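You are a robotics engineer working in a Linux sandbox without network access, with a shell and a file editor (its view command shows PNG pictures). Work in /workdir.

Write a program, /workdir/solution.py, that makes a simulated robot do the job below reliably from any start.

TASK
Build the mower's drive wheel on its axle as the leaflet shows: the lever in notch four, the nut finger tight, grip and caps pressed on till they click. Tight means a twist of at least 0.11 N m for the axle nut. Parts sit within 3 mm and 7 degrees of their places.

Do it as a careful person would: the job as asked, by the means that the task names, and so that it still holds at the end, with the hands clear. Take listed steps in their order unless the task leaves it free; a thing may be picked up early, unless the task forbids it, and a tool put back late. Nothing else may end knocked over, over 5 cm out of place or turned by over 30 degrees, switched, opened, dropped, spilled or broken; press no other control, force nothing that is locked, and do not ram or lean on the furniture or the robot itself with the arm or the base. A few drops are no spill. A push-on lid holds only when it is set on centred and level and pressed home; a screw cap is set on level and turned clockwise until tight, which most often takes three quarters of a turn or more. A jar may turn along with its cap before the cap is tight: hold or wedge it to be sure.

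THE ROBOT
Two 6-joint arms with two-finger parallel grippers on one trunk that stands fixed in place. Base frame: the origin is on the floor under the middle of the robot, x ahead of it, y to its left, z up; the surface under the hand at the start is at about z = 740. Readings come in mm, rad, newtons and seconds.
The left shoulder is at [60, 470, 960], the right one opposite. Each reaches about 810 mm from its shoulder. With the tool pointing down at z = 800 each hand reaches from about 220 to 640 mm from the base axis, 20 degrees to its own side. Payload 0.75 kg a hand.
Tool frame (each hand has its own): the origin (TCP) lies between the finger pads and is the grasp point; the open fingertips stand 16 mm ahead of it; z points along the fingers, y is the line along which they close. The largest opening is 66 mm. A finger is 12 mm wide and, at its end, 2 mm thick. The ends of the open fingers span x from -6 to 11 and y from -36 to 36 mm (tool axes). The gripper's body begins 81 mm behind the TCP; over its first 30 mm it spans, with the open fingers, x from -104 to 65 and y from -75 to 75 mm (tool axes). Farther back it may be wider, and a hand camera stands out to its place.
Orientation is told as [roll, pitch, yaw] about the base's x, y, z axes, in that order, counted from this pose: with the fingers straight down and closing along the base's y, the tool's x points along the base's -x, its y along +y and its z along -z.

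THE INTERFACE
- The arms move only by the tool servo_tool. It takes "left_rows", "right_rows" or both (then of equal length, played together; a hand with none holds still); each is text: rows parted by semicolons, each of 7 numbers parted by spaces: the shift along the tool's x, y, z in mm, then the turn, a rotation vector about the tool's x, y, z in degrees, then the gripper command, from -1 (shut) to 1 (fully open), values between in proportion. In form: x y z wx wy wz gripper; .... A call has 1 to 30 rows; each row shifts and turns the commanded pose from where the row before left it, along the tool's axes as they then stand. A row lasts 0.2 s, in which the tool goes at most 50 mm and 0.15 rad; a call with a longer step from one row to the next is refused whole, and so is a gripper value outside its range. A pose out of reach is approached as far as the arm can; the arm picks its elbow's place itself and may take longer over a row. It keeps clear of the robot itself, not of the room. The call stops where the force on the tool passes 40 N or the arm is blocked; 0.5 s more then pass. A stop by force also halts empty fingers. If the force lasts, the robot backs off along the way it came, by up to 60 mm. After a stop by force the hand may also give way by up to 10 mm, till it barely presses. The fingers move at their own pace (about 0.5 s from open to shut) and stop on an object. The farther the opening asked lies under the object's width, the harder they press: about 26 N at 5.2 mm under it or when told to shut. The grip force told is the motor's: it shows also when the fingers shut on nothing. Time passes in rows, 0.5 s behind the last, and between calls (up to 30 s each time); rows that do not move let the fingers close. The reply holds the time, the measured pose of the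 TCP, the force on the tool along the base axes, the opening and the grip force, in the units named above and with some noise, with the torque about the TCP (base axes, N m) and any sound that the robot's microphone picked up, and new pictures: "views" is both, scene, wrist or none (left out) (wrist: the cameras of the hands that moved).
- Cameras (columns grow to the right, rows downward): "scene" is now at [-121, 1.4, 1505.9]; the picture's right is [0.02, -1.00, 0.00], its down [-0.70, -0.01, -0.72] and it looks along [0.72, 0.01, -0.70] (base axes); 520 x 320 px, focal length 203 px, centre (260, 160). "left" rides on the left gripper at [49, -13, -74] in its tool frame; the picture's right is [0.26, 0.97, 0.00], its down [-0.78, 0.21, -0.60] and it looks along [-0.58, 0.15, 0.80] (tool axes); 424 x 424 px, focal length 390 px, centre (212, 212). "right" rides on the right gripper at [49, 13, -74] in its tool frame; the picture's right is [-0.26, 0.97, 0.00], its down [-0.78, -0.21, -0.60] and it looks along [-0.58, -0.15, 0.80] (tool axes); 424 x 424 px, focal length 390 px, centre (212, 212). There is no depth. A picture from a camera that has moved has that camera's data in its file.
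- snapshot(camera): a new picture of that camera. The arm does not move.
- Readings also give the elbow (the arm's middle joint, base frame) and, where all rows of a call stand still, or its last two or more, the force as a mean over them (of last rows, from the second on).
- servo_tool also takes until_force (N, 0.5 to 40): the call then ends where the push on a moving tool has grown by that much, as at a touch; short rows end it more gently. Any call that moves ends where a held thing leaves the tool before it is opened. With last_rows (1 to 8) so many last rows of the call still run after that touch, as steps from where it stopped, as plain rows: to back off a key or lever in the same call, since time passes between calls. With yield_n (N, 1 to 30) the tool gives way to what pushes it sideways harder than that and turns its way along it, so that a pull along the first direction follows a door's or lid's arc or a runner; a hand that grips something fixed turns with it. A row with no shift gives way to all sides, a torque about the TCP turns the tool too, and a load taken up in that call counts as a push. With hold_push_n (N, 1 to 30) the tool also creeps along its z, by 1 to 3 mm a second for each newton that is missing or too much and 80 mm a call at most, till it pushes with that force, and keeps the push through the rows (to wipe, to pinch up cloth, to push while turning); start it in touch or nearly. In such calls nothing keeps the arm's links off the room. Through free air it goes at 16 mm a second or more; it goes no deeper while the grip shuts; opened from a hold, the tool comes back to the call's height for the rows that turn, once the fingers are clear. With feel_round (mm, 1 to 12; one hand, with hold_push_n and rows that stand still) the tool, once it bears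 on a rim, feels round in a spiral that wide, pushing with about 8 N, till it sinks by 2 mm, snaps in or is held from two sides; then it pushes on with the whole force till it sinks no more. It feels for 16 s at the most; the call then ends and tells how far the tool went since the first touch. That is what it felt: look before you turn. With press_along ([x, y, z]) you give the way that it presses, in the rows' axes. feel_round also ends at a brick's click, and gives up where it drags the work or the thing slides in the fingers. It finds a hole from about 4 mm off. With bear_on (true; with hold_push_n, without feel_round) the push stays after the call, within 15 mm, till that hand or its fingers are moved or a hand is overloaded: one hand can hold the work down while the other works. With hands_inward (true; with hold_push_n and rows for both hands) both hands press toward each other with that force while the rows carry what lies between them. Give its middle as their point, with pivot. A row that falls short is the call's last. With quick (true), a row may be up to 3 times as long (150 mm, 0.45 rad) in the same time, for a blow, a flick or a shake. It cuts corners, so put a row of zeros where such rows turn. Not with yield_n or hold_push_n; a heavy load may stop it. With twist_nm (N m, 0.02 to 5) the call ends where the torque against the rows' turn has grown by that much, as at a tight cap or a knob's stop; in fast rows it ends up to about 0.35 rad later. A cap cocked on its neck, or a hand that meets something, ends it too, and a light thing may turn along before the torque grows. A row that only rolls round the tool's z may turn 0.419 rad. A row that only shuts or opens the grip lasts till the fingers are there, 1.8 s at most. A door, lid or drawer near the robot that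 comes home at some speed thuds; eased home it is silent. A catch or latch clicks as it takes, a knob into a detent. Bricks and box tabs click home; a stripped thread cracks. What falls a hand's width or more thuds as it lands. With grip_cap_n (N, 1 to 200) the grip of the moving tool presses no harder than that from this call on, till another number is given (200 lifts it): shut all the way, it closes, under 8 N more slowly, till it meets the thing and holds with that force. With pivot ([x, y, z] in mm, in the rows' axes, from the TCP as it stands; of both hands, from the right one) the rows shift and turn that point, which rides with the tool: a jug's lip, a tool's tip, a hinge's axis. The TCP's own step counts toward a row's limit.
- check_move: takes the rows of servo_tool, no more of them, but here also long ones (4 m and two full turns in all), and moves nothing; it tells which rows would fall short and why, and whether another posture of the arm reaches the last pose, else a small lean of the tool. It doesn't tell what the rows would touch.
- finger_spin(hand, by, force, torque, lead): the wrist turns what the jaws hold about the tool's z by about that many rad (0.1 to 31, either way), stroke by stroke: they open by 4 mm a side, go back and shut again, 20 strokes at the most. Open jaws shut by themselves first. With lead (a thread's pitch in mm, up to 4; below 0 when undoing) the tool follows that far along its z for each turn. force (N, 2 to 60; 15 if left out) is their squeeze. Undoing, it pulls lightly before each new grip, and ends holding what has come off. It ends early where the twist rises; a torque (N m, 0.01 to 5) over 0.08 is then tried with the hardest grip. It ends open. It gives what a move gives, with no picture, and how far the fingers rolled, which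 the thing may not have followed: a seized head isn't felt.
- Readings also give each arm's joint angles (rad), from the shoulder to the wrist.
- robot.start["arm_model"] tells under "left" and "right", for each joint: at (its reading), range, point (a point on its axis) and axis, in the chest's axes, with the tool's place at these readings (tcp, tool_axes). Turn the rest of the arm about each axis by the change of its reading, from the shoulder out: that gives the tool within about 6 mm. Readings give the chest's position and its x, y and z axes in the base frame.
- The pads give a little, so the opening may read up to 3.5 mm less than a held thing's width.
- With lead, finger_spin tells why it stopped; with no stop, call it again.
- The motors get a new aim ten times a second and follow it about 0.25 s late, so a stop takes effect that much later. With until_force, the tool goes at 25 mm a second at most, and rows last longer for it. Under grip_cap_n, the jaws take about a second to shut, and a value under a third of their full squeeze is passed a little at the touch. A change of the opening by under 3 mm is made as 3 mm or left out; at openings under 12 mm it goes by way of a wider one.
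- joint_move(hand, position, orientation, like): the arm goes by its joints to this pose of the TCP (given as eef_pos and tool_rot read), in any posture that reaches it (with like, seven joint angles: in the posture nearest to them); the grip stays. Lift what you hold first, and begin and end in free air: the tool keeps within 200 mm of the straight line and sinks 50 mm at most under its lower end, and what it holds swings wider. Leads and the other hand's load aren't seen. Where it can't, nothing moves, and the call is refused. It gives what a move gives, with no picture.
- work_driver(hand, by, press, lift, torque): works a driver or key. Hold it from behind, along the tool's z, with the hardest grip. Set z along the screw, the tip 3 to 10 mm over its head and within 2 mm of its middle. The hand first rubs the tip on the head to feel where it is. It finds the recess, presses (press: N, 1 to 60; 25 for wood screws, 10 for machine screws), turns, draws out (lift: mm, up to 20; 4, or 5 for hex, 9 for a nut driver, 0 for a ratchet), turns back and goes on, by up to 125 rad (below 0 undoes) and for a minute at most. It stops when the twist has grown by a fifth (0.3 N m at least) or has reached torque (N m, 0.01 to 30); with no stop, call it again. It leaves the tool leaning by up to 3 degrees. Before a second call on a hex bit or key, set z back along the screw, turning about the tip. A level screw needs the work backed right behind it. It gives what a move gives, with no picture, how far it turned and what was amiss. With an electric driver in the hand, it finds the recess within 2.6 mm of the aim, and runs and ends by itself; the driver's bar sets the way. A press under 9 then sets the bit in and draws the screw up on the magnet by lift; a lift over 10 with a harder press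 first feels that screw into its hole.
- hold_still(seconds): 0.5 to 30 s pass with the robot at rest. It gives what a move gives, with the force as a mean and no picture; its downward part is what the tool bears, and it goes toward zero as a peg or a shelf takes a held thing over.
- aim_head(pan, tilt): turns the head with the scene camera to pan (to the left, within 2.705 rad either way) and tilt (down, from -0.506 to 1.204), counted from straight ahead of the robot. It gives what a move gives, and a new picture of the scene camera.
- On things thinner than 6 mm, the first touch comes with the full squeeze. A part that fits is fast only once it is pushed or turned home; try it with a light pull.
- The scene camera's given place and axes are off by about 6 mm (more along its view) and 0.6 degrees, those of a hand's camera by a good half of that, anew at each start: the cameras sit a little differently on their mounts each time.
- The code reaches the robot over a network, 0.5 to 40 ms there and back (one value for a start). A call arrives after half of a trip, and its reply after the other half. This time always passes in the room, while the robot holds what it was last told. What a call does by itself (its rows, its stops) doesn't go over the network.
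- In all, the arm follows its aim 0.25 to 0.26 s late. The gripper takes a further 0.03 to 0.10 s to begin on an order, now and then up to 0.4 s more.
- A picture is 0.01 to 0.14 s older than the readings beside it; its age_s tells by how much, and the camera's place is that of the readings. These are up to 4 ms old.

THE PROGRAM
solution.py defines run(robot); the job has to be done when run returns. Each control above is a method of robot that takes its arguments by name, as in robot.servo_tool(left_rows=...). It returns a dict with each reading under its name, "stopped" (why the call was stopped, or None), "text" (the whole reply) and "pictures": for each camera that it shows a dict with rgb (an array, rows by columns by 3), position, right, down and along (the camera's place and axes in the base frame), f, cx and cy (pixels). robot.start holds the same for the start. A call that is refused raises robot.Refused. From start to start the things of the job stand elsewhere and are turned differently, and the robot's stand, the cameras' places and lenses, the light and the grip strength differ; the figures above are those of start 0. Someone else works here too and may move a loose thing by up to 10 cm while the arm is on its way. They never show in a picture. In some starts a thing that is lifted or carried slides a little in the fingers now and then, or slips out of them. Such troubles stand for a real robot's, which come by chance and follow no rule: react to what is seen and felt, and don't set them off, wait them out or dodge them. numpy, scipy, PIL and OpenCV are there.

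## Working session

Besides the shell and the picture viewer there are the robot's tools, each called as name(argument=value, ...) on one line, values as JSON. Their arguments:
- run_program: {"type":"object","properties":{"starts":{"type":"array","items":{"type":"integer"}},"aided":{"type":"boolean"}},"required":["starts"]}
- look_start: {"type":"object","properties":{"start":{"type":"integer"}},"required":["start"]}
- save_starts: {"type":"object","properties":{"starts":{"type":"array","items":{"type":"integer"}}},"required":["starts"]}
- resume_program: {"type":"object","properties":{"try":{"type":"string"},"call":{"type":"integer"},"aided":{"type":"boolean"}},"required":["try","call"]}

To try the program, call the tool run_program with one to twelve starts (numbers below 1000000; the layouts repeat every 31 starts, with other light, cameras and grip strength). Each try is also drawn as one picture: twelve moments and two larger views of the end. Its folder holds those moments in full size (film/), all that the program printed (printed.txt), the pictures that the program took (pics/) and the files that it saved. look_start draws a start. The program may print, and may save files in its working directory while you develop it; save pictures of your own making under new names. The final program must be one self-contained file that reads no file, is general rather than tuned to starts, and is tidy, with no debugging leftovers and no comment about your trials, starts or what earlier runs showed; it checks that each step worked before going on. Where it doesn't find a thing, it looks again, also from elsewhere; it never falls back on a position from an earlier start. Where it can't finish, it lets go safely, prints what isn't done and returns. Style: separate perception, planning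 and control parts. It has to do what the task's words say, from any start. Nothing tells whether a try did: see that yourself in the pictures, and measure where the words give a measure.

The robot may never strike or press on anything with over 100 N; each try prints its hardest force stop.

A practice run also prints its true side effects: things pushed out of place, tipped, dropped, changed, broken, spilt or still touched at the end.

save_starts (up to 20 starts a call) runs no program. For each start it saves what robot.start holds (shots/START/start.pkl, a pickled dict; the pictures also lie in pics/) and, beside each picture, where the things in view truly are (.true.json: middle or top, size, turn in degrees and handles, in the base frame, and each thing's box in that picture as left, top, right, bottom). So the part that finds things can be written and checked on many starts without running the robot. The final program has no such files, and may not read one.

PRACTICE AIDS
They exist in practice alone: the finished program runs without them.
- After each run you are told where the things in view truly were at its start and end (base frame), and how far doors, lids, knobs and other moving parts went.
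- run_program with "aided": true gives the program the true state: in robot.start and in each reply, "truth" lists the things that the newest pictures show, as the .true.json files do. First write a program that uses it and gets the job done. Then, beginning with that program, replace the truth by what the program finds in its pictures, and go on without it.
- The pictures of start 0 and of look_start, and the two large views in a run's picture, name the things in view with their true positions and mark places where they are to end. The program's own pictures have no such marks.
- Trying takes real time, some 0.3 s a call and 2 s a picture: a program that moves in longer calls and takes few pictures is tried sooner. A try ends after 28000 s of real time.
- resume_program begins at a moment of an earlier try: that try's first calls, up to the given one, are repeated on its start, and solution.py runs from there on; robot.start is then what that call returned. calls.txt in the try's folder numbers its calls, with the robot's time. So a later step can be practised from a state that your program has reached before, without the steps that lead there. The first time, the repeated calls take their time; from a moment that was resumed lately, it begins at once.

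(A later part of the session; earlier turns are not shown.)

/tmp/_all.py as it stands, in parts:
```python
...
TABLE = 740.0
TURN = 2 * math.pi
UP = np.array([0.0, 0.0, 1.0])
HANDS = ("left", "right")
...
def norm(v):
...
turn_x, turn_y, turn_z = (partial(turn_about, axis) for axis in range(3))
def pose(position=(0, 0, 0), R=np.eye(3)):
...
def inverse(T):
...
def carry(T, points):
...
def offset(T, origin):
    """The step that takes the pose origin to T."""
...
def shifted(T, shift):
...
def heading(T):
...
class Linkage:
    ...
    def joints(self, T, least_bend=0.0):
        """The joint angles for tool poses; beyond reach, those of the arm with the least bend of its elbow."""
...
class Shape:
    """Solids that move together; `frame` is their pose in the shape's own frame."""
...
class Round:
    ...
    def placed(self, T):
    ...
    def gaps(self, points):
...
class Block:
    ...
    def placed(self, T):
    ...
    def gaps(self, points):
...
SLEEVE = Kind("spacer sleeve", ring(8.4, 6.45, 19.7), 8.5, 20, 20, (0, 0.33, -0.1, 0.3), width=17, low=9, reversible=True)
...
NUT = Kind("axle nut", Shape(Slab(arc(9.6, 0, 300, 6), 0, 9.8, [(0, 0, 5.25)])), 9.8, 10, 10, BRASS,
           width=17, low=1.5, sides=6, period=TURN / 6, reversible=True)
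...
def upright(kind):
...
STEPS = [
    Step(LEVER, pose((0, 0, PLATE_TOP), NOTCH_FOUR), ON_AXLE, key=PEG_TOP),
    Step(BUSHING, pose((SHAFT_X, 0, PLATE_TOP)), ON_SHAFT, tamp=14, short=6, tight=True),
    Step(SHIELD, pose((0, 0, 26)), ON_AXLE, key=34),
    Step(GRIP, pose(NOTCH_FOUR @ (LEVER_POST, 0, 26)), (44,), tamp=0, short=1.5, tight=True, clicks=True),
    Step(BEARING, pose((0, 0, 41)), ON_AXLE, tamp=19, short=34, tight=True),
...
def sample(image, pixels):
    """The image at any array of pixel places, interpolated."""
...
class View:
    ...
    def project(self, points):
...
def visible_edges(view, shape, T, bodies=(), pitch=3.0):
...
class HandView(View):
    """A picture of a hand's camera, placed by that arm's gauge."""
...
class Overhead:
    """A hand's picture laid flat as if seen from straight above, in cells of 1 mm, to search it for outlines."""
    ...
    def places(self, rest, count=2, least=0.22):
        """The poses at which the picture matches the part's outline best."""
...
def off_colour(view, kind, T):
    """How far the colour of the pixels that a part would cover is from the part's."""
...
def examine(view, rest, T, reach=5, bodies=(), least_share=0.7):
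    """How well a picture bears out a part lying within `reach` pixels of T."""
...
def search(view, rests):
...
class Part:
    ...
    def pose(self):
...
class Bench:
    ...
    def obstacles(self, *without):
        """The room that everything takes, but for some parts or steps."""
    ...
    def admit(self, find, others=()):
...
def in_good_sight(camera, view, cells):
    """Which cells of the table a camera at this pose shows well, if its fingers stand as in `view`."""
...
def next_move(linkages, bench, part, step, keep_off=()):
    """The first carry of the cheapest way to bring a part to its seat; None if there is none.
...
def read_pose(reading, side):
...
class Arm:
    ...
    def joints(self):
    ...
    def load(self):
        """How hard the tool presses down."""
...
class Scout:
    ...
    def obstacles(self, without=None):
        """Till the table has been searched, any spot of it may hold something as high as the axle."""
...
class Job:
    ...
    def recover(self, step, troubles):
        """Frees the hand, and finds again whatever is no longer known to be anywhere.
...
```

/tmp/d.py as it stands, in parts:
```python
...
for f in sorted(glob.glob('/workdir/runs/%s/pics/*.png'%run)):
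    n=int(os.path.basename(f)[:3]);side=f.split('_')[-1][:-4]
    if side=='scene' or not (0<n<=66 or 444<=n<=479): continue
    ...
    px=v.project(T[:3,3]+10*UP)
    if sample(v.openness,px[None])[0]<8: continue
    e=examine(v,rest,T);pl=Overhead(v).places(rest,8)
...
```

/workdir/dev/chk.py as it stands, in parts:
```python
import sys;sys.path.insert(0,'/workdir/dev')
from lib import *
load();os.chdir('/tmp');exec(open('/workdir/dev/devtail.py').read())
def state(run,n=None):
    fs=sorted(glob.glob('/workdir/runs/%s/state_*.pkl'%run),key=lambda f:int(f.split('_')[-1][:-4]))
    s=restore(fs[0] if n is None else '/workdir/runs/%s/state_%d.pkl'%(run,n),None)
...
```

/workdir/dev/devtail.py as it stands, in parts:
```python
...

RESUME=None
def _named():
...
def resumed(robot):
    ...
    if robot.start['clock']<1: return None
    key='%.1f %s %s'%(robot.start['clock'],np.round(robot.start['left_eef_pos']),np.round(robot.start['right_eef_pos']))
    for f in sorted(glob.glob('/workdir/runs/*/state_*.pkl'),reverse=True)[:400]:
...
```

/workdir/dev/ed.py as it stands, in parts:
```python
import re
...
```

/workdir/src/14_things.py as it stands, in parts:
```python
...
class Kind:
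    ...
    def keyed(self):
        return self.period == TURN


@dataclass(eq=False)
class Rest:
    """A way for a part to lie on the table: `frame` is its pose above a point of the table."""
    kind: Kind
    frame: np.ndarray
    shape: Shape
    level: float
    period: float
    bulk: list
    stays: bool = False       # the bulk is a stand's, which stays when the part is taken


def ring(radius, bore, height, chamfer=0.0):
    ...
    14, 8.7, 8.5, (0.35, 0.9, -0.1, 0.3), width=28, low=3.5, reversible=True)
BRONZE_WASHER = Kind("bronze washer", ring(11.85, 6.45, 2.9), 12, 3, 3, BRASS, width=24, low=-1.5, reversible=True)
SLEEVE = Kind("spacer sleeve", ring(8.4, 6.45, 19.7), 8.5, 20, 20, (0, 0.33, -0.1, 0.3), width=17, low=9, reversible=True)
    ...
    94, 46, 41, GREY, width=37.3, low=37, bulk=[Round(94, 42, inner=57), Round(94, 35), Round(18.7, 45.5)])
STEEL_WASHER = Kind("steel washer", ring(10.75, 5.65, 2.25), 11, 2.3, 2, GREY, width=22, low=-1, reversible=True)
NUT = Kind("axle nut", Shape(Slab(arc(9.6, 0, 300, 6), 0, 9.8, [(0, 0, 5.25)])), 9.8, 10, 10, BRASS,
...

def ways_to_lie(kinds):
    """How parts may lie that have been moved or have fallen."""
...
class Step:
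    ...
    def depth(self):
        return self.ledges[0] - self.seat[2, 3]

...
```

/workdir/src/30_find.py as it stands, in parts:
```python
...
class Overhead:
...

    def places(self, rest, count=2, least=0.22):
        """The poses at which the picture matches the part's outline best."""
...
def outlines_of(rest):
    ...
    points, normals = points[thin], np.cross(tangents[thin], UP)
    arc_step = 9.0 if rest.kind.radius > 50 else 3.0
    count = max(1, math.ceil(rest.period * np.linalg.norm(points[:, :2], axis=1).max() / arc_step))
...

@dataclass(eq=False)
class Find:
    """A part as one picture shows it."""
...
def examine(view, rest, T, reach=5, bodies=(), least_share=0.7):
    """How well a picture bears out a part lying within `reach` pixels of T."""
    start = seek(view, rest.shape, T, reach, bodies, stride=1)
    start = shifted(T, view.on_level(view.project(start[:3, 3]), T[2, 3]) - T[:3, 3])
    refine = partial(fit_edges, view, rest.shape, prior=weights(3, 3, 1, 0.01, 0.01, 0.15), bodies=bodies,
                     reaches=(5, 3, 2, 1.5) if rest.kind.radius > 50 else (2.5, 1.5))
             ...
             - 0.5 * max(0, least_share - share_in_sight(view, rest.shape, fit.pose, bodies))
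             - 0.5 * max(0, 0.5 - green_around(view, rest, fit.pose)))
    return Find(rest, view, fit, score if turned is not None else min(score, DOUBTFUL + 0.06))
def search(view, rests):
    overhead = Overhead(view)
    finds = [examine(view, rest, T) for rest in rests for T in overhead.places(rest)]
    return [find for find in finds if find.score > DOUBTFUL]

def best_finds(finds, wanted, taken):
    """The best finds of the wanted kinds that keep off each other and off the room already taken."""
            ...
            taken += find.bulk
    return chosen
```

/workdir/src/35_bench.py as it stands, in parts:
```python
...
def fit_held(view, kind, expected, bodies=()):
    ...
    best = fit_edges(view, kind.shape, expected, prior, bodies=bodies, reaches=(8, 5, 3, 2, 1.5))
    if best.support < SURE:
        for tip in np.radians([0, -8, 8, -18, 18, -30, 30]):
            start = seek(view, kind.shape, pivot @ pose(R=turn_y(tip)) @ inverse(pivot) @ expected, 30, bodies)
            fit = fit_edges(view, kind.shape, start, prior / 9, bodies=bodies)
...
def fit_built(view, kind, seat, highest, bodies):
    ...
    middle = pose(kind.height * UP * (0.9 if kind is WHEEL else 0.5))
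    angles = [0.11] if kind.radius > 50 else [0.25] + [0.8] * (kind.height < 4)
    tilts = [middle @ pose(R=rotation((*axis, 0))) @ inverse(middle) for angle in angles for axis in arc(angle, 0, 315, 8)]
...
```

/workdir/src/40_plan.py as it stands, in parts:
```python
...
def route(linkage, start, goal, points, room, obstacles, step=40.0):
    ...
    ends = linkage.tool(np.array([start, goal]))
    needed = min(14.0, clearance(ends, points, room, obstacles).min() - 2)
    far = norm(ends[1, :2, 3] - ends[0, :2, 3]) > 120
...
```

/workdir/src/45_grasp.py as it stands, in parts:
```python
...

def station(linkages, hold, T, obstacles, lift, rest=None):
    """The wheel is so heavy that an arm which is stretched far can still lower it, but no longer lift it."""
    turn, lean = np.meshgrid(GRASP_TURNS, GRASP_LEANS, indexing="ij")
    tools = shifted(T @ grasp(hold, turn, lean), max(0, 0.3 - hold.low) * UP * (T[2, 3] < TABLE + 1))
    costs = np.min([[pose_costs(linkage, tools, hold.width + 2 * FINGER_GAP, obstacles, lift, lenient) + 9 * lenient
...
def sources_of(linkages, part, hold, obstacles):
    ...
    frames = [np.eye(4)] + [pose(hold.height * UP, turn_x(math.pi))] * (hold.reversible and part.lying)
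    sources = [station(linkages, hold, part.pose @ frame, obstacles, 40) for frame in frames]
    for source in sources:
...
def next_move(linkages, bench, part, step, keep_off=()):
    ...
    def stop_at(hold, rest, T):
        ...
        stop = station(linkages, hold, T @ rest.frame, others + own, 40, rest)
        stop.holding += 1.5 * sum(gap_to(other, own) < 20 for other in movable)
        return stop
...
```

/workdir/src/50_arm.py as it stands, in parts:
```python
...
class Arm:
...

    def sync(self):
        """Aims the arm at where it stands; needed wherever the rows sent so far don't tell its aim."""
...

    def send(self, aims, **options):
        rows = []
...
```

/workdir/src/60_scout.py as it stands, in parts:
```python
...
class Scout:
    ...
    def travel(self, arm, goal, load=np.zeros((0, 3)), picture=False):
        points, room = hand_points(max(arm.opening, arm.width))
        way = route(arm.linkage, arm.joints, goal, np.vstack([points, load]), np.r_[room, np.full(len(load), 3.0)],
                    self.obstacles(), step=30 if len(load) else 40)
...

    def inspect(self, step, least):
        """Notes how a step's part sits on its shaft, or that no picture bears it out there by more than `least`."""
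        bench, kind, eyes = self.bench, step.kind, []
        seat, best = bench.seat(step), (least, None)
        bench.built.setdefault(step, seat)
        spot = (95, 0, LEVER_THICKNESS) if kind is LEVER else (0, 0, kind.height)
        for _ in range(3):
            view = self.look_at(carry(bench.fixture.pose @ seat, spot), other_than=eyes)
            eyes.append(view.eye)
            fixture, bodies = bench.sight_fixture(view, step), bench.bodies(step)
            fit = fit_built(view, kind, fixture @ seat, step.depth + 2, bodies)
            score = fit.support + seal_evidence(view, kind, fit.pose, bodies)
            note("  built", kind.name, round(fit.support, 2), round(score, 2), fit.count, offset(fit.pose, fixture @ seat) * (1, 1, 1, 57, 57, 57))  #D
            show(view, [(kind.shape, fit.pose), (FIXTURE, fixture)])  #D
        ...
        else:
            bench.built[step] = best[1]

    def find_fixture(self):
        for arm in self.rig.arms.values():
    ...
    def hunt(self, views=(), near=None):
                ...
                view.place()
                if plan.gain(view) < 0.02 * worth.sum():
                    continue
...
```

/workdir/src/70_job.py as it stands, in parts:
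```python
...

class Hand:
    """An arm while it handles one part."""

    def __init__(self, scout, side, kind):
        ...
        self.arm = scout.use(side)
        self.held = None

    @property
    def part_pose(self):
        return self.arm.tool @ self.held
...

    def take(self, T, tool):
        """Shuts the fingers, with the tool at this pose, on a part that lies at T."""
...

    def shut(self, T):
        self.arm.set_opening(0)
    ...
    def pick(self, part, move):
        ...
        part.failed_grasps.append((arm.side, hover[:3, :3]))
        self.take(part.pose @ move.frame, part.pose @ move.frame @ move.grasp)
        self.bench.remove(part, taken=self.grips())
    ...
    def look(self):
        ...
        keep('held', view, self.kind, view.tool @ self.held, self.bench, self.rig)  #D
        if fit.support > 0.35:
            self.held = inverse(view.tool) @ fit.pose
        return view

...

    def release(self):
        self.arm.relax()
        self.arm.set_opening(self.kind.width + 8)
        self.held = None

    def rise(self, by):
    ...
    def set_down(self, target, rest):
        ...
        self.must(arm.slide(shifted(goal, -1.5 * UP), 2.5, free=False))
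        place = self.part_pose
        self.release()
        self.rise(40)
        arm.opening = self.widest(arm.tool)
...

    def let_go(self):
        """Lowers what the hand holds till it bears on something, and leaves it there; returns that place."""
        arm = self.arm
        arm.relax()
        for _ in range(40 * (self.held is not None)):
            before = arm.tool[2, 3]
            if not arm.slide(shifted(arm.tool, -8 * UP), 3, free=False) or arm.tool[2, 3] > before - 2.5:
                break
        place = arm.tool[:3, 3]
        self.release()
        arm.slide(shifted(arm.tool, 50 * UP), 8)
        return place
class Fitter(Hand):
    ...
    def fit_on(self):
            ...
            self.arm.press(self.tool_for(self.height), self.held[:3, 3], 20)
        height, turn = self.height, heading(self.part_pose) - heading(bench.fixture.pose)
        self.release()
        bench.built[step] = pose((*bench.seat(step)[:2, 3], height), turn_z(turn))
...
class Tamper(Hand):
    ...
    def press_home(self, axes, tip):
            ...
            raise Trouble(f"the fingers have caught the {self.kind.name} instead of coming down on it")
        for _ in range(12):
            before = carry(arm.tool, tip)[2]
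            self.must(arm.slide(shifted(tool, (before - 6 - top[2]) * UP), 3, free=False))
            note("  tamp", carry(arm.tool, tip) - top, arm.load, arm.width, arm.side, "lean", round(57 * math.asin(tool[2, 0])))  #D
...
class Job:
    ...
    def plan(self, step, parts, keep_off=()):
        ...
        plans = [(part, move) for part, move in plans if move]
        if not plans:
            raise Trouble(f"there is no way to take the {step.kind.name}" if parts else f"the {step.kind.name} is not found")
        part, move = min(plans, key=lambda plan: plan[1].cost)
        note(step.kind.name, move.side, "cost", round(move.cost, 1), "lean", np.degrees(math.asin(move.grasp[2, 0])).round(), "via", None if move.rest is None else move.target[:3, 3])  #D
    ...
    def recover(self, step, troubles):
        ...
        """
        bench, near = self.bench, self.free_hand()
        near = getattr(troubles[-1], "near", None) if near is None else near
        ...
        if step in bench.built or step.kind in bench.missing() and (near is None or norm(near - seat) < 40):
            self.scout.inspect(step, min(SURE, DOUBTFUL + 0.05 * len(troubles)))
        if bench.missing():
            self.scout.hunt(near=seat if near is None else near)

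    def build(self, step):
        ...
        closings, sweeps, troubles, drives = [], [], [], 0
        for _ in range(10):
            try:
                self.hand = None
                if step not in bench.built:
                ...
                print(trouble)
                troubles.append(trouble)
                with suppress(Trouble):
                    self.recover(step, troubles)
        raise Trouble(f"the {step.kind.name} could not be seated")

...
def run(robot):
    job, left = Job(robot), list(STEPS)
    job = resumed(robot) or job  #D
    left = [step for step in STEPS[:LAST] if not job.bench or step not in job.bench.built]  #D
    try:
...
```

```bash
cd /workdir && sed -i "s/n=int(os.path.basename(f)\[:3\]);/n=int(os.path.basename(f).split('_')[0])-1;/" /tmp/d.py && sed -i "s/    if sample(v.openness,px\[None\])\[0\]<8: continue/    if sample(v.openness,px[None])[0]<3: continue/" /tmp/d.py && python3 /tmp/d.py; grep -E "  hunt" runs/023_start17/notes.txt | head -45 | awk '{printf "%s:%s %s%s | ",$1,$3,$7,$8}'
```

```text
13 left [ 66. 414.] good False 0.33 0.1 col 0.0 rank [] 8
23 right [ 99. 368.] good True 0.37 -0.01 col 0.13 rank [] 8
37 right [214. 339.] good True 0.02 0.0 col 0.0 rank [] 8
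58 left [321. 148.] good True 0.14 0.0 col 0.0 rank [] 8
462 left [ 72. 403.] good False 0.24 0.0 col 0.24 rank [] 8
23:5 (0,1116) | 24:8 (0,926) | 25:10 (0,796) | 27:11 (0,597) | 28:11 (0,470) | 29:11 (0,376) | 30:12 (0,313) | 31:13 (0,243) | 33:13 (0,164) | 34:13 (0,118) | 35:13 (0,75) | 36:13 (0,52) | 37:13 (0,41) | 39:13 (0,31) | 40:13 (0,27) | 42:13 (0,23) | 43:13 (0,20) | 44:13 (1,1095) | 45:13 (1,963) | 46:13 (1,850) | 48:13 (1,653) | 49:13 (1,520) | 50:13 (1,421) | 52:13 (1,327) | 53:13 (1,266) | 54:13 (1,194) | 56:13 (1,143) | 57:13 (1,121) | 58:13 (1,102) | 59:13 (1,92) | 60:13 (1,83) | 61:13 (1,76) | 62:13 (1,67) | 64:13 (1,57) | 65:13 (1,53) | 66:13 (1,50) | 448:0 (0,1196) | 449:0 (0,1027) | 450:0 (0,948) | 452:0 (0,849) | 453:0 (0,786) | 454:0 (0,628) | 456:0 (0,578) | 457:0 (0,510) | 458:1 (0,355) | 
```

View /workdir/v/b.png

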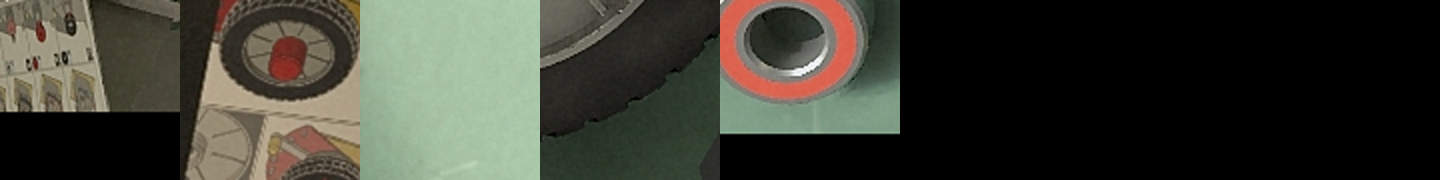

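```bash
cd /workdir && cat >> dev/chk.py <<'E'
def views(run,s,a,b):
    L=pickle.load(open('/workdir/runs/%s/log.pkl'%run,'rb'))
    for f in sorted(glob.glob('/workdir/runs/%s/pics/*.png'%run),key=lambda f:int(os.path.basename(f).split('_')[0])):
        k=int(os.path.basename(f).split('_')[0]);side=f.split('_')[-1][:-4]
        if side=='scene' or k<a-5 or k>b+60: continue
        p=pic(f);arm=s.rig.arms[side]
        c=[(norm(carry(read_pose(L[n][2],side),(49,-13 if side=='left' else 13,-74))-p['position'])+.01*abs(n-k),n) for n in range(max(0,k-70),min(len(L),k+5)) if side+'_eef_pos' in L[n][2]]
        d,n=min(c)
        if d<12 and a<=n<=b: r=L[n][2];yield n,side,HandView(p,arm.gauge,arm.linkage.joints(read_pose(r,side)),r[side+'_gripper_width'])
E
cat > /tmp/d.py <<'E'
import sys,pickle
sys.path.insert(0,'/workdir/dev')
from chk import *
run='023_start17';s=state(run,66)
T=pose((372.5,121.4,740));rest=upright(SLEEVE);ims=[]
for n,side,v in list(views(run,s,1,66))+list(views(run,s,444,479)):
    px=v.project(T[:3,3]+10*UP)
    if sample(v.openness,px[None])[0]<8: continue
    e=examine(v,rest,T);pl=Overhead(v).places(rest,8)
    print(n,side,px.round(),'good',in_good_sight(v.camera,v,T[None,:3,3])[0],round(e.fit.support,2),round(e.score,2),'col',round(off_colour(v,SLEEVE,T),2),'rank',[i for i,q in enumerate(pl) if norm(q[:3,3]-T[:3,3])<6],len(pl))
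    ims.append(draw(v,[],2,(px[0]-45,px[1]-45,px[0]+45,px[1]+45)))
tile(ims,8)
E
python3 /tmp/d.py
```

```text
13 left [ 66. 414.] good False 0.59 0.58 col 0.0 rank [] 8
23 right [ 99. 368.] good True 0.62 0.62 col 0.0 rank [2] 8
37 right [214. 339.] good True 0.72 0.72 col 0.0 rank [2] 8
46 right [279. 153.] good True 0.75 0.75 col 0.0 rank [2] 8
58 left [321. 148.] good True 0.82 0.82 col 0.0 rank [2] 8
450 right [287. 214.] good True 0.72 0.72 col 0.0 rank [2] 8
462 left [ 72. 403.] good False 0.84 0.84 col 0.0 rank [5] 8
479 left [252.  98.] good True 0.84 0.84 col 0.0 rank [1] 8
```

View /workdir/v/b.png

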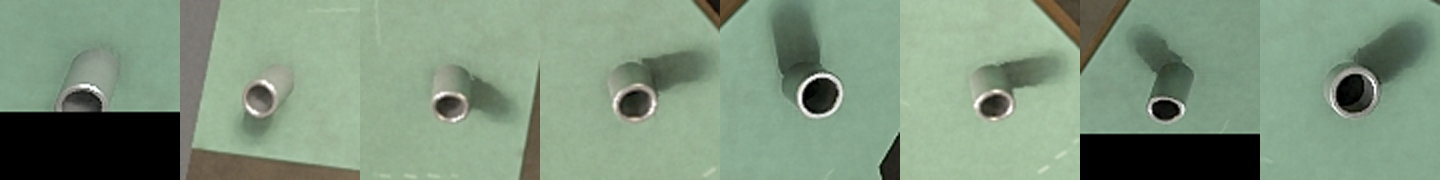

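```bash
cd /workdir && rm -rf src_023 && cp -r src src_023
cat > /tmp/e.py <<'E'
exec(open('/workdir/dev/ed.py').read())
T='/workdir/src/14_things.py';F='/workdir/src/30_find.py';B='/workdir/src/35_bench.py';P='/workdir/src/40_plan.py';G='/workdir/src/45_grasp.py';A='/workdir/src/50_arm.py';S='/workdir/src/60_scout.py';J='/workdir/src/70_job.py'
sub(T,'''        return self.ledges[0] - self.seat[2, 3]''','''        """How far above its seat the part is clear of its shaft."""
        return (self.ledges[0] if self.seat[:2, 3].any() else AXLE_TOP) - self.seat[2, 3]''')
sub(T,'''    stays: bool = False       # the bulk is a stand's, which stays when the part is taken
''','''    stays: bool = False       # the bulk is a stand's, which stays when the part is taken
    floor: float = 0.0        # the height of what it lies on, if that is the work itself
''')
sub(T,'''        return self.period == TURN

''','''        return self.period == TURN

    @property
    def flat(self):
        return self.height < 4

    @property
    def wide(self):
        return self.radius > 50

''')
sub(T,'width=24, low=-1.5','width=24, low=-2');sub(T,'width=22, low=-1,','width=22, low=-2.2,')
between(T,'def ways_to_lie(kinds):','@dataclass(eq=False)\nclass Step','''@cache
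def raised(rest, floor):
    lift = pose(floor * UP)
    return replace(rest, frame=lift @ rest.frame, shape=Shape(*rest.kind.shape.solids, frame=lift @ rest.frame),
                   level=rest.level + floor, bulk=[bulk.placed(lift) for bulk in rest.bulk], floor=floor)


def ways_to_lie(kinds):
    """How parts may lie that have been moved or have fallen: on the table, the plate, the shield or the wheel."""
    rests = [rest for rest in LAID_OUT if rest.kind in kinds]
    rests += [upright(kind) for kind in (GRIP, BRONZE_WASHER, STEEL_WASHER) if kind in kinds]
    rests += [on_side(kind) for kind in (BUSHING, SLEEVE, HUB_CAP) if kind in kinds]
    return rests + [raised(rest, floor) for rest in rests if not rest.stays and not rest.kind.wide
                    for floor in (PLATE_TOP, 28.0, 63.3, 71.3)]


''')
sub(F,'def places(self, rest, count=2, least=0.22):','def places(self, rest, count, least=0.22):')
sub(F,'overhead.places(rest)]','overhead.places(rest, 2 if rest.kind.wide else 5)]')
sub(F,'''    start = seek(view, rest.shape, T, reach, bodies, stride=1)
    start = shifted(T, view.on_level(view.project(start[:3, 3]), T[2, 3]) - T[:3, 3])
''','''    seen, top = (carry(place, rest.level * UP) for place in (seek(view, rest.shape, T, reach, bodies, stride=1), T))
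    start = shifted(T, view.on_level(view.project(seen), top[2]) - top)
''')
sub(F,'- 0.5 * max(0, 0.5 - green_around(view, rest, fit.pose)))','- (0.05 if rest.floor else 0.5 * max(0, 0.5 - green_around(view, rest, fit.pose))))')
between(F,'def best_finds','    return chosen','''def has_room(find, taken):
    """Whether a find keeps off the room already taken; one that is raised must also have something under it."""
    floor = find.rest.floor
    below, level, above = (min(bulk.gaps(carry(find.fit.pose, (floor + rise) * UP)) for bulk in taken) for rise in (-1, 0, 9))
    return below < 0 and above > 4 if floor else level > 4


def best_finds(finds, wanted, taken):
    """The best finds of the wanted kinds that keep off each other and off the room already taken."""
    chosen, wanted, taken = [], list(wanted), list(taken)
    for find in sorted(finds, key=lambda find: -find.score - 0.15 * find.rest.kind.wide):
        if find.rest.kind in wanted and has_room(find, taken):
            chosen.append(find)
            wanted.remove(find.rest.kind)
            taken += find.bulk
''')
import re
for f in (F,B):
    s=open(f).read();s=s.replace('kind.radius > 50','kind.wide').replace('(kind.height < 4)','kind.flat');open(f,'w').write(s)
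sub(B,'''    if best.support < SURE:
        for tip in np.radians([0, -8, 8, -18, 18, -30, 30]):
''','''    for enough, tips in ((SURE, [0, -8, 8, -18, 18, -30, 30]), (DOUBTFUL, [-42, 42, -54, 54, -66, 66, -80, 80])):
        for tip in np.radians(tips if best.support < enough else []):
''')
sub(P,'needed = min(14.0, clearance(ends, points, room, obstacles).min() - 2)','needed = np.clip(clearance(ends, points, room, obstacles).min() - 2, 3, 14)')
sub(G,'def station(linkages, hold, T, obstacles, lift, rest=None):','def station(linkages, hold, T, obstacles, lift, rest=None, floor=0.0):')
sub(G,'max(0, 0.3 - hold.low) * UP * (T[2, 3] < TABLE + 1))','max(0, TABLE + floor + 0.3 - T[2, 3] - hold.low) * UP)')
sub(G,'station(linkages, hold, part.pose @ frame, obstacles, 40) for frame','station(linkages, hold, part.pose @ frame, obstacles, 40, floor=part.rest.floor) for frame')
sub(G,'''        stop.holding += 1.5 * sum(gap_to(other, own) < 20 for other in movable)''','''        stop.holding += 1.5 * sum(gap_to(other, own) < 20 for other in movable) + 3 * kind.flat''')
between(A,'    def sync(self):','    def send(','''    def state_aim(self):
        """Tells the robot the aim outright; left to rows alone, its own idea of the aim drifts away."""
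        R = self.aim[:3, :3] @ turn_y(math.pi)
        angles = [math.atan2(R[2, 1], R[2, 2]), -math.asin(R[2, 0]), math.atan2(R[1, 0], R[0, 0])]
        before, n = self.tool, _N[0]  #D
        with suppress(self.rig.robot.Refused):
            self.rig.call("joint_move", hand=self.side, position=self.aim[:3, 3].tolist(), orientation=angles,
                          like=list(self.rig.reading[self.side + "_joint angles"]))
        note("    aim", "REFUSED" if n == _N[0] else "", offset(self.tool, before)[:3])  #D

    def sync(self):
        """Aims the arm at where it stands; needed wherever the rows sent so far don't tell its aim."""
        self.aim = self.linkage.tool(self.read_joints + self.margins(self.joints, 0))
        self.way = np.zeros(6)
        self.state_aim()

''')
sub(S,'''        points, room = hand_points(max(arm.opening, arm.width))
''','''        arm.state_aim()
        points, room = hand_points(max(arm.opening, arm.width))
''')
between(S,'    def inspect(self, step, least):','            fixture, bodies =','''    def inspect(self, step, least):
        """Notes how a step's part sits on its shaft, or that no picture bears it out there by more than `least`.

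        Returns the pictures that it took.
        """
        bench, kind, views = self.bench, step.kind, []
        seat, best = bench.seat(step), (least, None)
        bench.built.setdefault(step, seat)
        spot = (95, 0, LEVER_THICKNESS) if kind is LEVER else (0, 0, kind.height)
        for _ in range(3):
            view = self.look_at(carry(bench.fixture.pose @ seat, spot), other_than=[view.eye for view in views])
            views.append(view)
''')
sub(S,'''            bench.built[step] = best[1]
''','''            bench.built[step] = best[1]
        return views
''')
sub(S,'if plan.gain(view) < 0.02 * worth.sum():','if near is None and plan.gain(view) < 0.02 * worth.sum():')
sub(J,'''class Hand:
    """An arm while it handles one part."""''','''class Missing(Trouble):
    """A part has been looked for in vain."""


class Hand:
    """An arm while it handles one part."""''')
sub(J,'''        self.held = None

    @property
    def part_pose''','''        self.held, self.clearest = None, 0.0

    @property
    def part_pose''')
between(J,'    def take(self, T, tool):','    def shut(self','''    def take(self, T, tool, floor=TABLE):
        """Shuts the fingers, with the tool at this pose, on a part that lies at T.

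        A flat part on a floor is caught only by fingertips that bear on that floor.
        """
        arm, kind = self.arm, self.kind
        points = hand_points(kind.width)[0]
        lowest = points[np.argmin(carry(tool, points)[:, 2])]
        tool = shifted(tool, max(0, floor + 0.1 - carry(tool, lowest)[2]) * UP)
        arm.set_opening(kind.width + 2 * FINGER_GAP)
        self.lower(tool, max(8, min(25, kind.height - kind.low + 5)))
        if kind.flat and T[2, 3] < floor + 1:
            arm.press(tool, lowest * (1, 0, 1), 8)
            T = shifted(T, (carry(arm.tool, lowest)[2] - floor) * UP)
        self.shut(T)
        note("  shut", kind.name, arm.width, "off", offset(self.held, inverse(tool) @ T) * (1, 1, 1, 57, 57, 57))  #D

''')
sub(J,'self.take(part.pose @ move.frame, part.pose @ move.frame @ move.grasp)','self.take(part.pose @ move.frame, part.pose @ move.frame @ move.grasp, TABLE + part.rest.floor)')
sub(J,'''        if fit.support > 0.35:
            self.held = inverse(view.tool) @ fit.pose
''','''        self.clearest = max(self.clearest, fit.support)
        if fit.support > 0.35:
            self.held = inverse(view.tool) @ fit.pose
        elif fit.support < 0.6 * self.clearest:
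            raise Trouble(f"the {self.kind.name} no longer shows where it was in the fingers")
''')
sub(J,'''    def release(self):
        self.arm.relax()
''','''    def release(self):
''')
sub(J,'''        place = self.part_pose
        self.release()''','''        place = self.part_pose
        arm.relax()
        self.release()''')
between(J,'    def let_go(self):','        for _ in range(40','''    def let_go(self):
        """Lowers what the hand holds till it bears on something, free table if that can be; returns the place."""
        arm = self.arm
        arm.relax()
        if self.held is not None and self.part_pose[2, 3] > TABLE + AXLE_TOP:
            plain = grasp(self.kind, 0.0, 0.15)
            place = spare_place(arm.linkage, self.bench, upright(self.kind), inverse(plain))
            if place is not None:
                with suppress(Trouble):
                    self.scout.travel(arm, arm.linkage.joints(shifted(place @ plain, 60 * UP)), held_points(self.kind, self.held))
''')
sub(J,'''        place = arm.tool[:3, 3]
        self.release()''','''        place = arm.tool[:3, 3]
        arm.relax()
        self.release()''')
sub(J,'''        height, turn = self.height, heading(self.part_pose) - heading(bench.fixture.pose)
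''','''        self.arm.relax()
        self.pass_ledge(step.ledges[-1])
        height, turn = self.height, heading(self.part_pose) - heading(bench.fixture.pose)
''')
sub(J,'''        if not plans:
            raise Trouble(f"there is no way to take the {step.kind.name}" if parts else f"the {step.kind.name} is not found")
''','''        if not parts:
            raise Missing(f"the {step.kind.name} is not found")
        if not plans:
            raise Trouble(f"there is no way to take the {step.kind.name}")
''')
sub(J,'''        bench, near = self.bench, self.free_hand()''','''        bench, near, views = self.bench, self.free_hand(), []''')
sub(J,'''            self.scout.inspect(step, min(SURE''','''            views = self.scout.inspect(step, min(SURE''')
sub(J,'self.scout.hunt(near=seat if near is None else near)','self.scout.hunt(views, seat if near is None else near)')
sub(J,'''        for _ in range(10):
            try:
                self.hand = None''','''        for _ in range(12):
            try:
                self.hand = None''')
sub(J,'''                troubles.append(trouble)
''','''                troubles.append(trouble)
                if sum(isinstance(trouble, Missing) for trouble in troubles) > 2:
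                    raise
''')
E
python3 /tmp/e.py && ./mk.sh devtail opt && python3 dev/names.py; grep -n "def seek" -A22 src/20_fit.py; cat dev/opt.py
```

```text
unused globals ['_ty']
unused methods []
174:def seek(view, shape, T, radius, bodies=(), stride=2):
175-    """The shape slid across the picture, by up to `radius` pixels, to where its edges match best."""
176-    own, tangents = visible_edges(view, shape, T, bodies, pitch=4.0)
177-    if len(own) < 12:
178-        return T
179-    thin = slice(None, None, 1 + len(own) // 400)
180-    points, tangents = carry(T, own[thin]), tangents[thin] @ T[:3, :3].T
181-    pixels, normals = view.project(points).astype(int), view.normals(points, tangents)
182-    way = direction_bins(normals)
183-    span = int(radius // stride) * stride
184-    maps = np.pad(view.edge_maps, ((0, 0), (span, span), (span, span)), constant_values=0.15)
185-    score = sum(maps[w, v:v + 2 * span + 1:stride, u:u + 2 * span + 1:stride] for w, (u, v) in zip(way, pixels))
186-    shifts = np.arange(-span, span + 1, stride)
187-    score = score * (1 - 0.12 * (shifts[:, None] ** 2 + shifts ** 2) / radius ** 2)
188-    row, column = np.unravel_index(np.argmax(score), score.shape)
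189-    middle = pixels.mean(0)
190-    R = swing(view.rays(middle), view.rays(middle + (shifts[column], shifts[row])))
191-    return shifted(T, (R - np.eye(3)) @ (points.mean(0) - view.eye))
192-
PEEK=True
```

```bash
cd /workdir && cat > /tmp/d.py <<'E'
import sys,pickle,time
sys.path.insert(0,'/workdir/dev')
from chk import *
ims=[]
for run,n0,a,b,step in (('023_start14',569,636,639,STEPS[12]),('023_start4',725,822,828,STEPS[13]),('023_start11',704,790,900,STEPS[13]),('023_start10',None,820,900,STEPS[13])):
    if n0 is None: n0=max(int(f.split('_')[-1][:-4]) for f in glob.glob('/workdir/runs/%s/state_*.pkl'%run))
    s=state(run,n0);bench=s.bench
    for p in list(bench.parts):
        if p.kind is step.kind: bench.remove(p)
    finds=[];t=time.time()
    for n,side,v in [x for x in views(run,s,a,b) if x[2].opening>60][:4]:
        fs=search(v,ways_to_lie([step.kind]));finds+=fs
        print(run,n,[(f.rest.floor,f.rest.frame[2,2].round(),round(f.score,2),f.fit.pose[:2,3].round().tolist(),bool(has_room(f,bench.obstacles()))) for f in fs])
        ims.append(draw(v,[carry(f.fit.pose,visible_edges(v,f.rest.shape,f.fit.pose,[])[0]) for f in best_finds(fs,[step.kind],bench.obstacles())],0.6))
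    print(round(time.time()-t,1))
    for f in best_finds(finds,[step.kind],bench.obstacles()):
        part=bench.admit(f,finds);m=next_move([a.linkage for a in s.rig.arms.values()],bench,part,step);print('  move',m and (m.cost,m.side,m.rest is None))
tile(ims,6)
E
python3 /tmp/d.py
```

```text
023_start14 637 [(63.3, np.float64(1.0), 0.7, [482.0, -67.0], True)]
023_start14 638 [(18.0, np.float64(1.0), 0.48, [511.0, -34.0], False), (28.0, np.float64(1.0), 0.47, [501.0, -43.0], False), (63.3, np.float64(1.0), 0.74, [483.0, -67.0], True), (71.3, np.float64(1.0), 0.56, [479.0, -72.0], False)]
023_start14 639 [(63.3, np.float64(1.0), 0.53, [483.0, -67.0], True)]
1.8
  move (np.float64(10.942310822472301), 'right', True)
023_start4 823 []
023_start4 824 []
023_start4 825 []
023_start4 826 []
6.8
023_start11 839 []
023_start11 790 []
023_start11 792 []
023_start11 793 []
7.1
023_start10 849 []
023_start10 850 []
023_start10 851 []
023_start10 852 []
7.0
```

View /workdir/v/b.png

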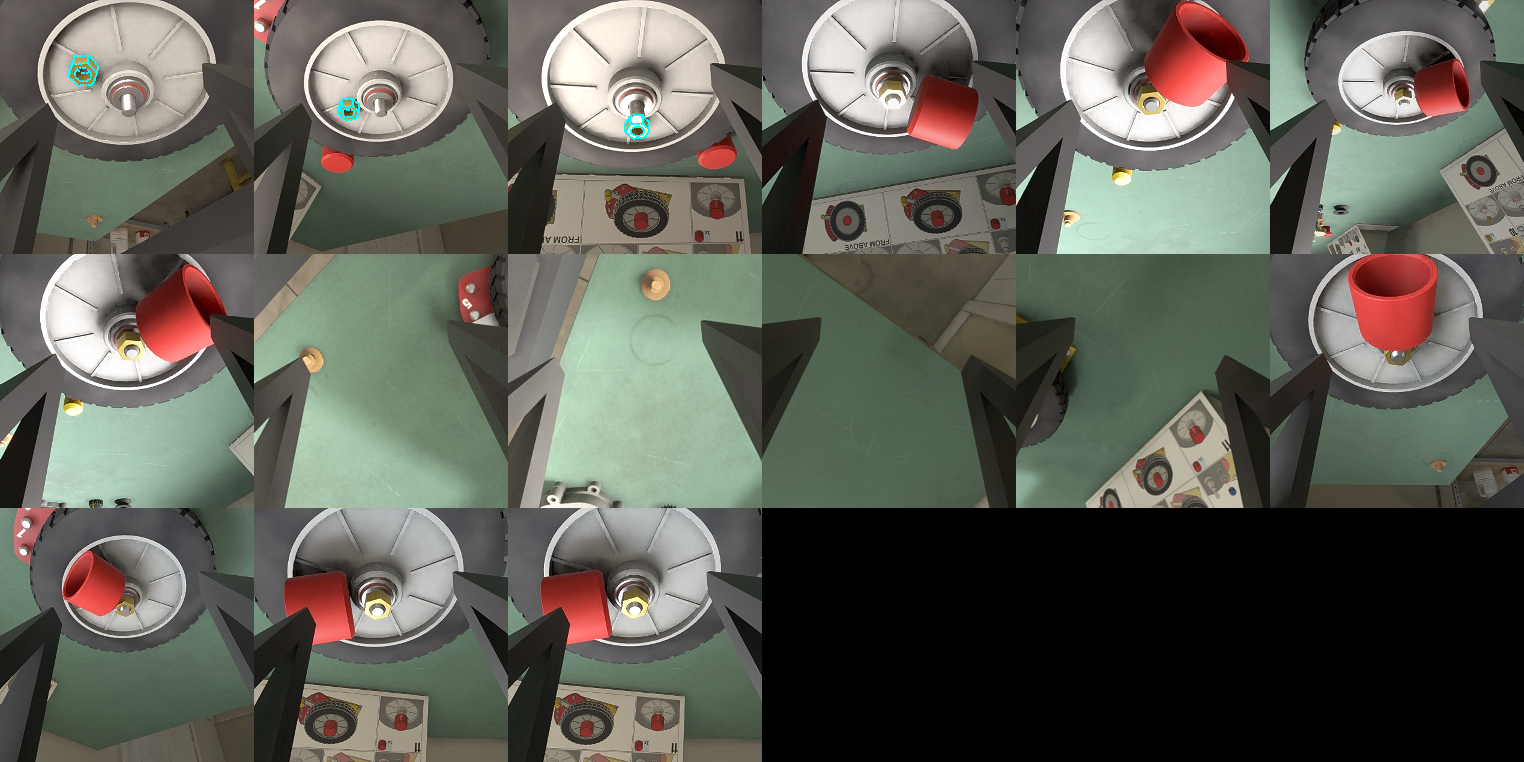

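```bash
cd /workdir && python3 - <<'E'
exec(open('/workdir/dev/ed.py').read())
sub('/workdir/dev/devtail.py','''    key='%.1f %s %s'%''','''    for path,call,clock,code in FORCE:
        if abs(clock-robot.start['clock'])<3:
            job=restore('/workdir/runs/'+path+'.pkl',robot);_N[0]=call;job.rig.reading=robot.start;bench=job.bench
            exec(code,globals(),locals());return job
    key='%.1f %s %s'%''')
sub('/workdir/dev/devtail.py','RESUME=None','RESUME=None;FORCE=[]')
E
grep -E "^(637|639) " runs/023_start14/calls.txt runs/023_start20/calls.txt; python3 - <<'E'
import pickle
for r,n in (('14',639),('20',637)): print(pickle.load(open('/workdir/runs/023_start%s/log.pkl'%r,'rb'))[n][2]['clock'])
E
```

```text
runs/023_start14/calls.txt:637 1208.4 s servo_tool
runs/023_start14/calls.txt:639 1217.2 s servo_tool
runs/023_start20/calls.txt:637 1202.2 s servo_tool
runs/023_start20/calls.txt:639 1214.0 s servo_tool
1217.2
1202.2
```

```bash
cd /workdir && cat > dev/opt.py <<'E'
PEEK=True
FORCE=[('023_start14/state_569',639,1217.2,'''
for p in list(bench.parts):
    if p.kind is NUT: bench.remove(p)
for a in job.rig.arms.values(): a.opening=a.width;a.learnt[:]=0;a.sync()
job.scout.busy=max(HANDS,key=lambda s:job.rig.arms[s].tool[0,3])
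job.recover(STEPS[12],[Trouble('x')])
'''),('023_start20/state_608',637,1202.2,'''
for p in list(bench.parts):
    if p.kind is STEEL_WASHER: bench.remove(p,True)
for a in job.rig.arms.values(): a.opening=a.width;a.learnt[:]=0;a.sync()
job.scout.busy='left'
job.scout.hunt(near=np.array([330,36,740.]))
''')]
E
./mk.sh devtail opt
```

```text
(no output)
```

resume_program(try="023_start20", call=637, aided=true)

```text
start 20: the program ran to its end; ended at 1202 s after 0 calls; force stops 0; side effects: none; picture: runs/024_start20/film.png
truly, at the start (base frame, mm): bronze bushing middle [391.0, -185.0, 748.0], turned 179.0 degrees; height lever middle [624.0, -351.0, 753.0], turned -49.0 degrees; dust shield middle [581.0, -637.0, 747.0], turned -120.0 degrees; bronze washer middle [355.0, -450.0, 755.0], turned -90.0 degrees; pinion gear middle [422.0, -524.0, 747.0], turned -35.0 degrees; ball bearing middle [397.0, -6.0, 744.0], turned 103.0 degrees; ball bearing middle [385.0, -85.0, 744.0], turned 84.0 degrees; spacer sleeve middle [478.0, 305.0, 750.0], turned 9.0 degrees; drive wheel middle [566.0, 126.0, 763.0], turned 167.0 degrees; steel washer middle [350.0, 205.0, 755.0], turned -90.0 degrees; lever grip middle [365.0, -567.0, 751.0], turned 133.0 degrees; pinion cap middle [691.0, -515.0, 744.0], turned -33.0 degrees; axle nut middle [318.0, 49.0, 745.0], turned -21.0 degrees; hub cap middle [617.0, -504.0, 758.0], turned -23.0 degrees
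truly, at the end (base frame, mm): height lever middle [482.0, -227.0, 771.0], turned -106.0 degrees; drive wheel middle [500.0, -165.0, 793.0], turned 153.0 degrees; steel washer middle [326.0, 34.0, 741.0], turned -97.0 degrees; lever grip middle [463.0, -292.0, 780.0], turned -65.0 degrees; axle nut middle [542.0, -366.0, 745.0], turned 65.0 degrees; hub cap middle [617.0, -504.0, 758.0], turned -23.0 degrees
KeyError('right')
```

resume_program(try="023_start14", call=639, aided=true)

```text
start 14: the program ran to its end; ended at 1217 s after 0 calls; force stops 2, the hardest at 44 N; side effects: none; picture: runs/025_start14/film.png
truly, at the start (base frame, mm): bronze bushing middle [587.0, -299.0, 748.0], turned 91.0 degrees; height lever middle [604.0, -413.0, 753.0], turned 102.0 degrees; dust shield middle [463.0, -277.0, 747.0], turned 71.0 degrees; bronze washer middle [305.0, -350.0, 755.0], turned -90.0 degrees; pinion gear middle [424.0, -502.0, 747.0], turned 62.0 degrees; ball bearing middle [551.0, 113.0, 744.0], turned -148.0 degrees; ball bearing middle [406.0, 111.0, 744.0], turned 47.0 degrees; spacer sleeve middle [469.0, 108.0, 750.0], turned -117.0 degrees; drive wheel middle [516.0, 351.0, 763.0], turned 102.0 degrees; lever grip middle [511.0, -407.0, 751.0], turned 132.0 degrees; axle nut middle [325.0, 246.0, 745.0], turned 52.0 degrees; hub cap middle [573.0, 39.0, 758.0], turned 27.0 degrees; leaflet middle [750.0, -98.0, 873.0], turned -94.0 degrees
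truly, at the end (base frame, mm): height lever middle [432.0, -127.0, 771.0], turned -107.0 degrees; ball bearing middle [450.0, -65.0, 814.0], turned -150.0 degrees; ball bearing middle [450.0, -65.0, 785.0], turned 177.0 degrees; spacer sleeve middle [450.0, -65.0, 800.0], turned -69.0 degrees; drive wheel middle [450.0, -66.0, 793.0], turned -139.0 degrees; steel washer middle [450.0, -65.0, 820.0], turned 86.0 degrees; lever grip middle [412.0, -192.0, 780.0], turned -10.0 degrees; axle nut middle [484.0, -63.0, 808.0], turned -85.0 degrees; hub cap middle [573.0, 39.0, 758.0], turned 27.0 degrees; leaflet middle [750.0, -98.0, 873.0], turned -94.0 degrees
KeyError('left')
```

```bash
cd /workdir && cat runs/024_start20/notes.txt | tail -12; cat runs/025_start14/notes.txt | tail -8
```

```text
                ~~~^^^^^^^
  File "solution.py", line 2653, in __init__
    self.rig = Rig(robot)
               ~~~^^^^^^^
  File "solution.py", line 1975, in __init__
    self.arms = {side: Arm(self, side) for side in HANDS}
                       ~~~^^^^^^^^^^^^
  File "solution.py", line 1779, in __init__
    self.gauge = Gauge(self.linkage, self.aim, start["pictures"][side])
                                               ~~~~~~~~~~~~~~~~~^^^^^^
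KeyError: 'right'

  File "solution.py", line 1975, in __init__
    self.arms = {side: Arm(self, side) for side in HANDS}
                       ~~~^^^^^^^^^^^^
  File "solution.py", line 1779, in __init__
    self.gauge = Gauge(self.linkage, self.aim, start["pictures"][side])
                                               ~~~~~~~~~~~~~~~~~^^^^^^
KeyError: 'left'
```

```bash
cd /workdir && python3 - <<'E'
exec(open('/workdir/dev/ed.py').read())
sub('/workdir/src/70_job.py','''    job, left = Job(robot), list(STEPS)
    job = resumed(robot) or job  #D
''','''    #F job, left = Job(robot), list(STEPS)
    job = resumed(robot) or Job(robot)  #D
''')
E
./mk.sh devtail opt
```

```text
(no output)
```

resume_program(try="023_start20", call=637, aided=true)

```text
start 20: the program ran to its end; ended at 1659 s after 228 calls; force stops 0; side effects: none; picture: runs/026_start20/film.png
truly, at the start (base frame, mm): bronze bushing middle [391.0, -185.0, 748.0], turned 179.0 degrees; height lever middle [624.0, -351.0, 753.0], turned -49.0 degrees; dust shield middle [581.0, -637.0, 747.0], turned -120.0 degrees; bronze washer middle [355.0, -450.0, 755.0], turned -90.0 degrees; pinion gear middle [422.0, -524.0, 747.0], turned -35.0 degrees; ball bearing middle [397.0, -6.0, 744.0], turned 103.0 degrees; ball bearing middle [385.0, -85.0, 744.0], turned 84.0 degrees; spacer sleeve middle [478.0, 305.0, 750.0], turned 9.0 degrees; drive wheel middle [566.0, 126.0, 763.0], turned 167.0 degrees; steel washer middle [350.0, 205.0, 755.0], turned -90.0 degrees; lever grip middle [365.0, -567.0, 751.0], turned 133.0 degrees; pinion cap middle [691.0, -515.0, 744.0], turned -33.0 degrees; axle nut middle [318.0, 49.0, 745.0], turned -21.0 degrees; hub cap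 middle [617.0, -504.0, 758.0], turned -23.0 degrees
truly, at the end (base frame, mm): height lever middle [482.0, -227.0, 771.0], turned -106.0 degrees; drive wheel middle [500.0, -165.0, 793.0], turned 153.0 degrees; steel washer middle [500.0, -165.0, 820.0], turned -60.0 degrees; lever grip middle [463.0, -292.0, 780.0], turned -65.0 degrees; hub cap middle [500.0, -165.0, 822.0], turned -113.0 degrees
The wheel is built.
```

resume_program(try="023_start14", call=639, aided=true)

```text
start 14: the program ran to its end; ended at 1219 s after 2 calls; force stops 0; side effects: none; picture: runs/027_start14/film.png
truly, at the start (base frame, mm): bronze bushing middle [587.0, -299.0, 748.0], turned 91.0 degrees; height lever middle [604.0, -413.0, 753.0], turned 102.0 degrees; dust shield middle [463.0, -277.0, 747.0], turned 71.0 degrees; bronze washer middle [305.0, -350.0, 755.0], turned -90.0 degrees; pinion gear middle [424.0, -502.0, 747.0], turned 62.0 degrees; ball bearing middle [551.0, 113.0, 744.0], turned -148.0 degrees; ball bearing middle [406.0, 111.0, 744.0], turned 47.0 degrees; spacer sleeve middle [469.0, 108.0, 750.0], turned -117.0 degrees; drive wheel middle [516.0, 351.0, 763.0], turned 102.0 degrees; lever grip middle [511.0, -407.0, 751.0], turned 132.0 degrees; axle nut middle [325.0, 246.0, 745.0], turned 52.0 degrees; hub cap middle [573.0, 39.0, 758.0], turned 27.0 degrees; leaflet middle [750.0, -98.0, 873.0], turned -94.0 degrees
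truly, at the end (base frame, mm): height lever middle [432.0, -127.0, 771.0], turned -107.0 degrees; ball bearing middle [450.0, -65.0, 814.0], turned -150.0 degrees; drive wheel middle [450.0, -66.0, 793.0], turned -139.0 degrees; steel washer middle [450.0, -65.0, 820.0], turned 86.0 degrees; lever grip middle [412.0, -192.0, 780.0], turned -10.0 degrees; axle nut middle [484.0, -63.0, 808.0], turned -85.0 degrees; hub cap middle [573.0, 39.0, 758.0], turned 27.0 degrees; leaflet middle [750.0, -98.0, 873.0], turned -94.0 degrees
NameError("name 'job' is not defined")
```

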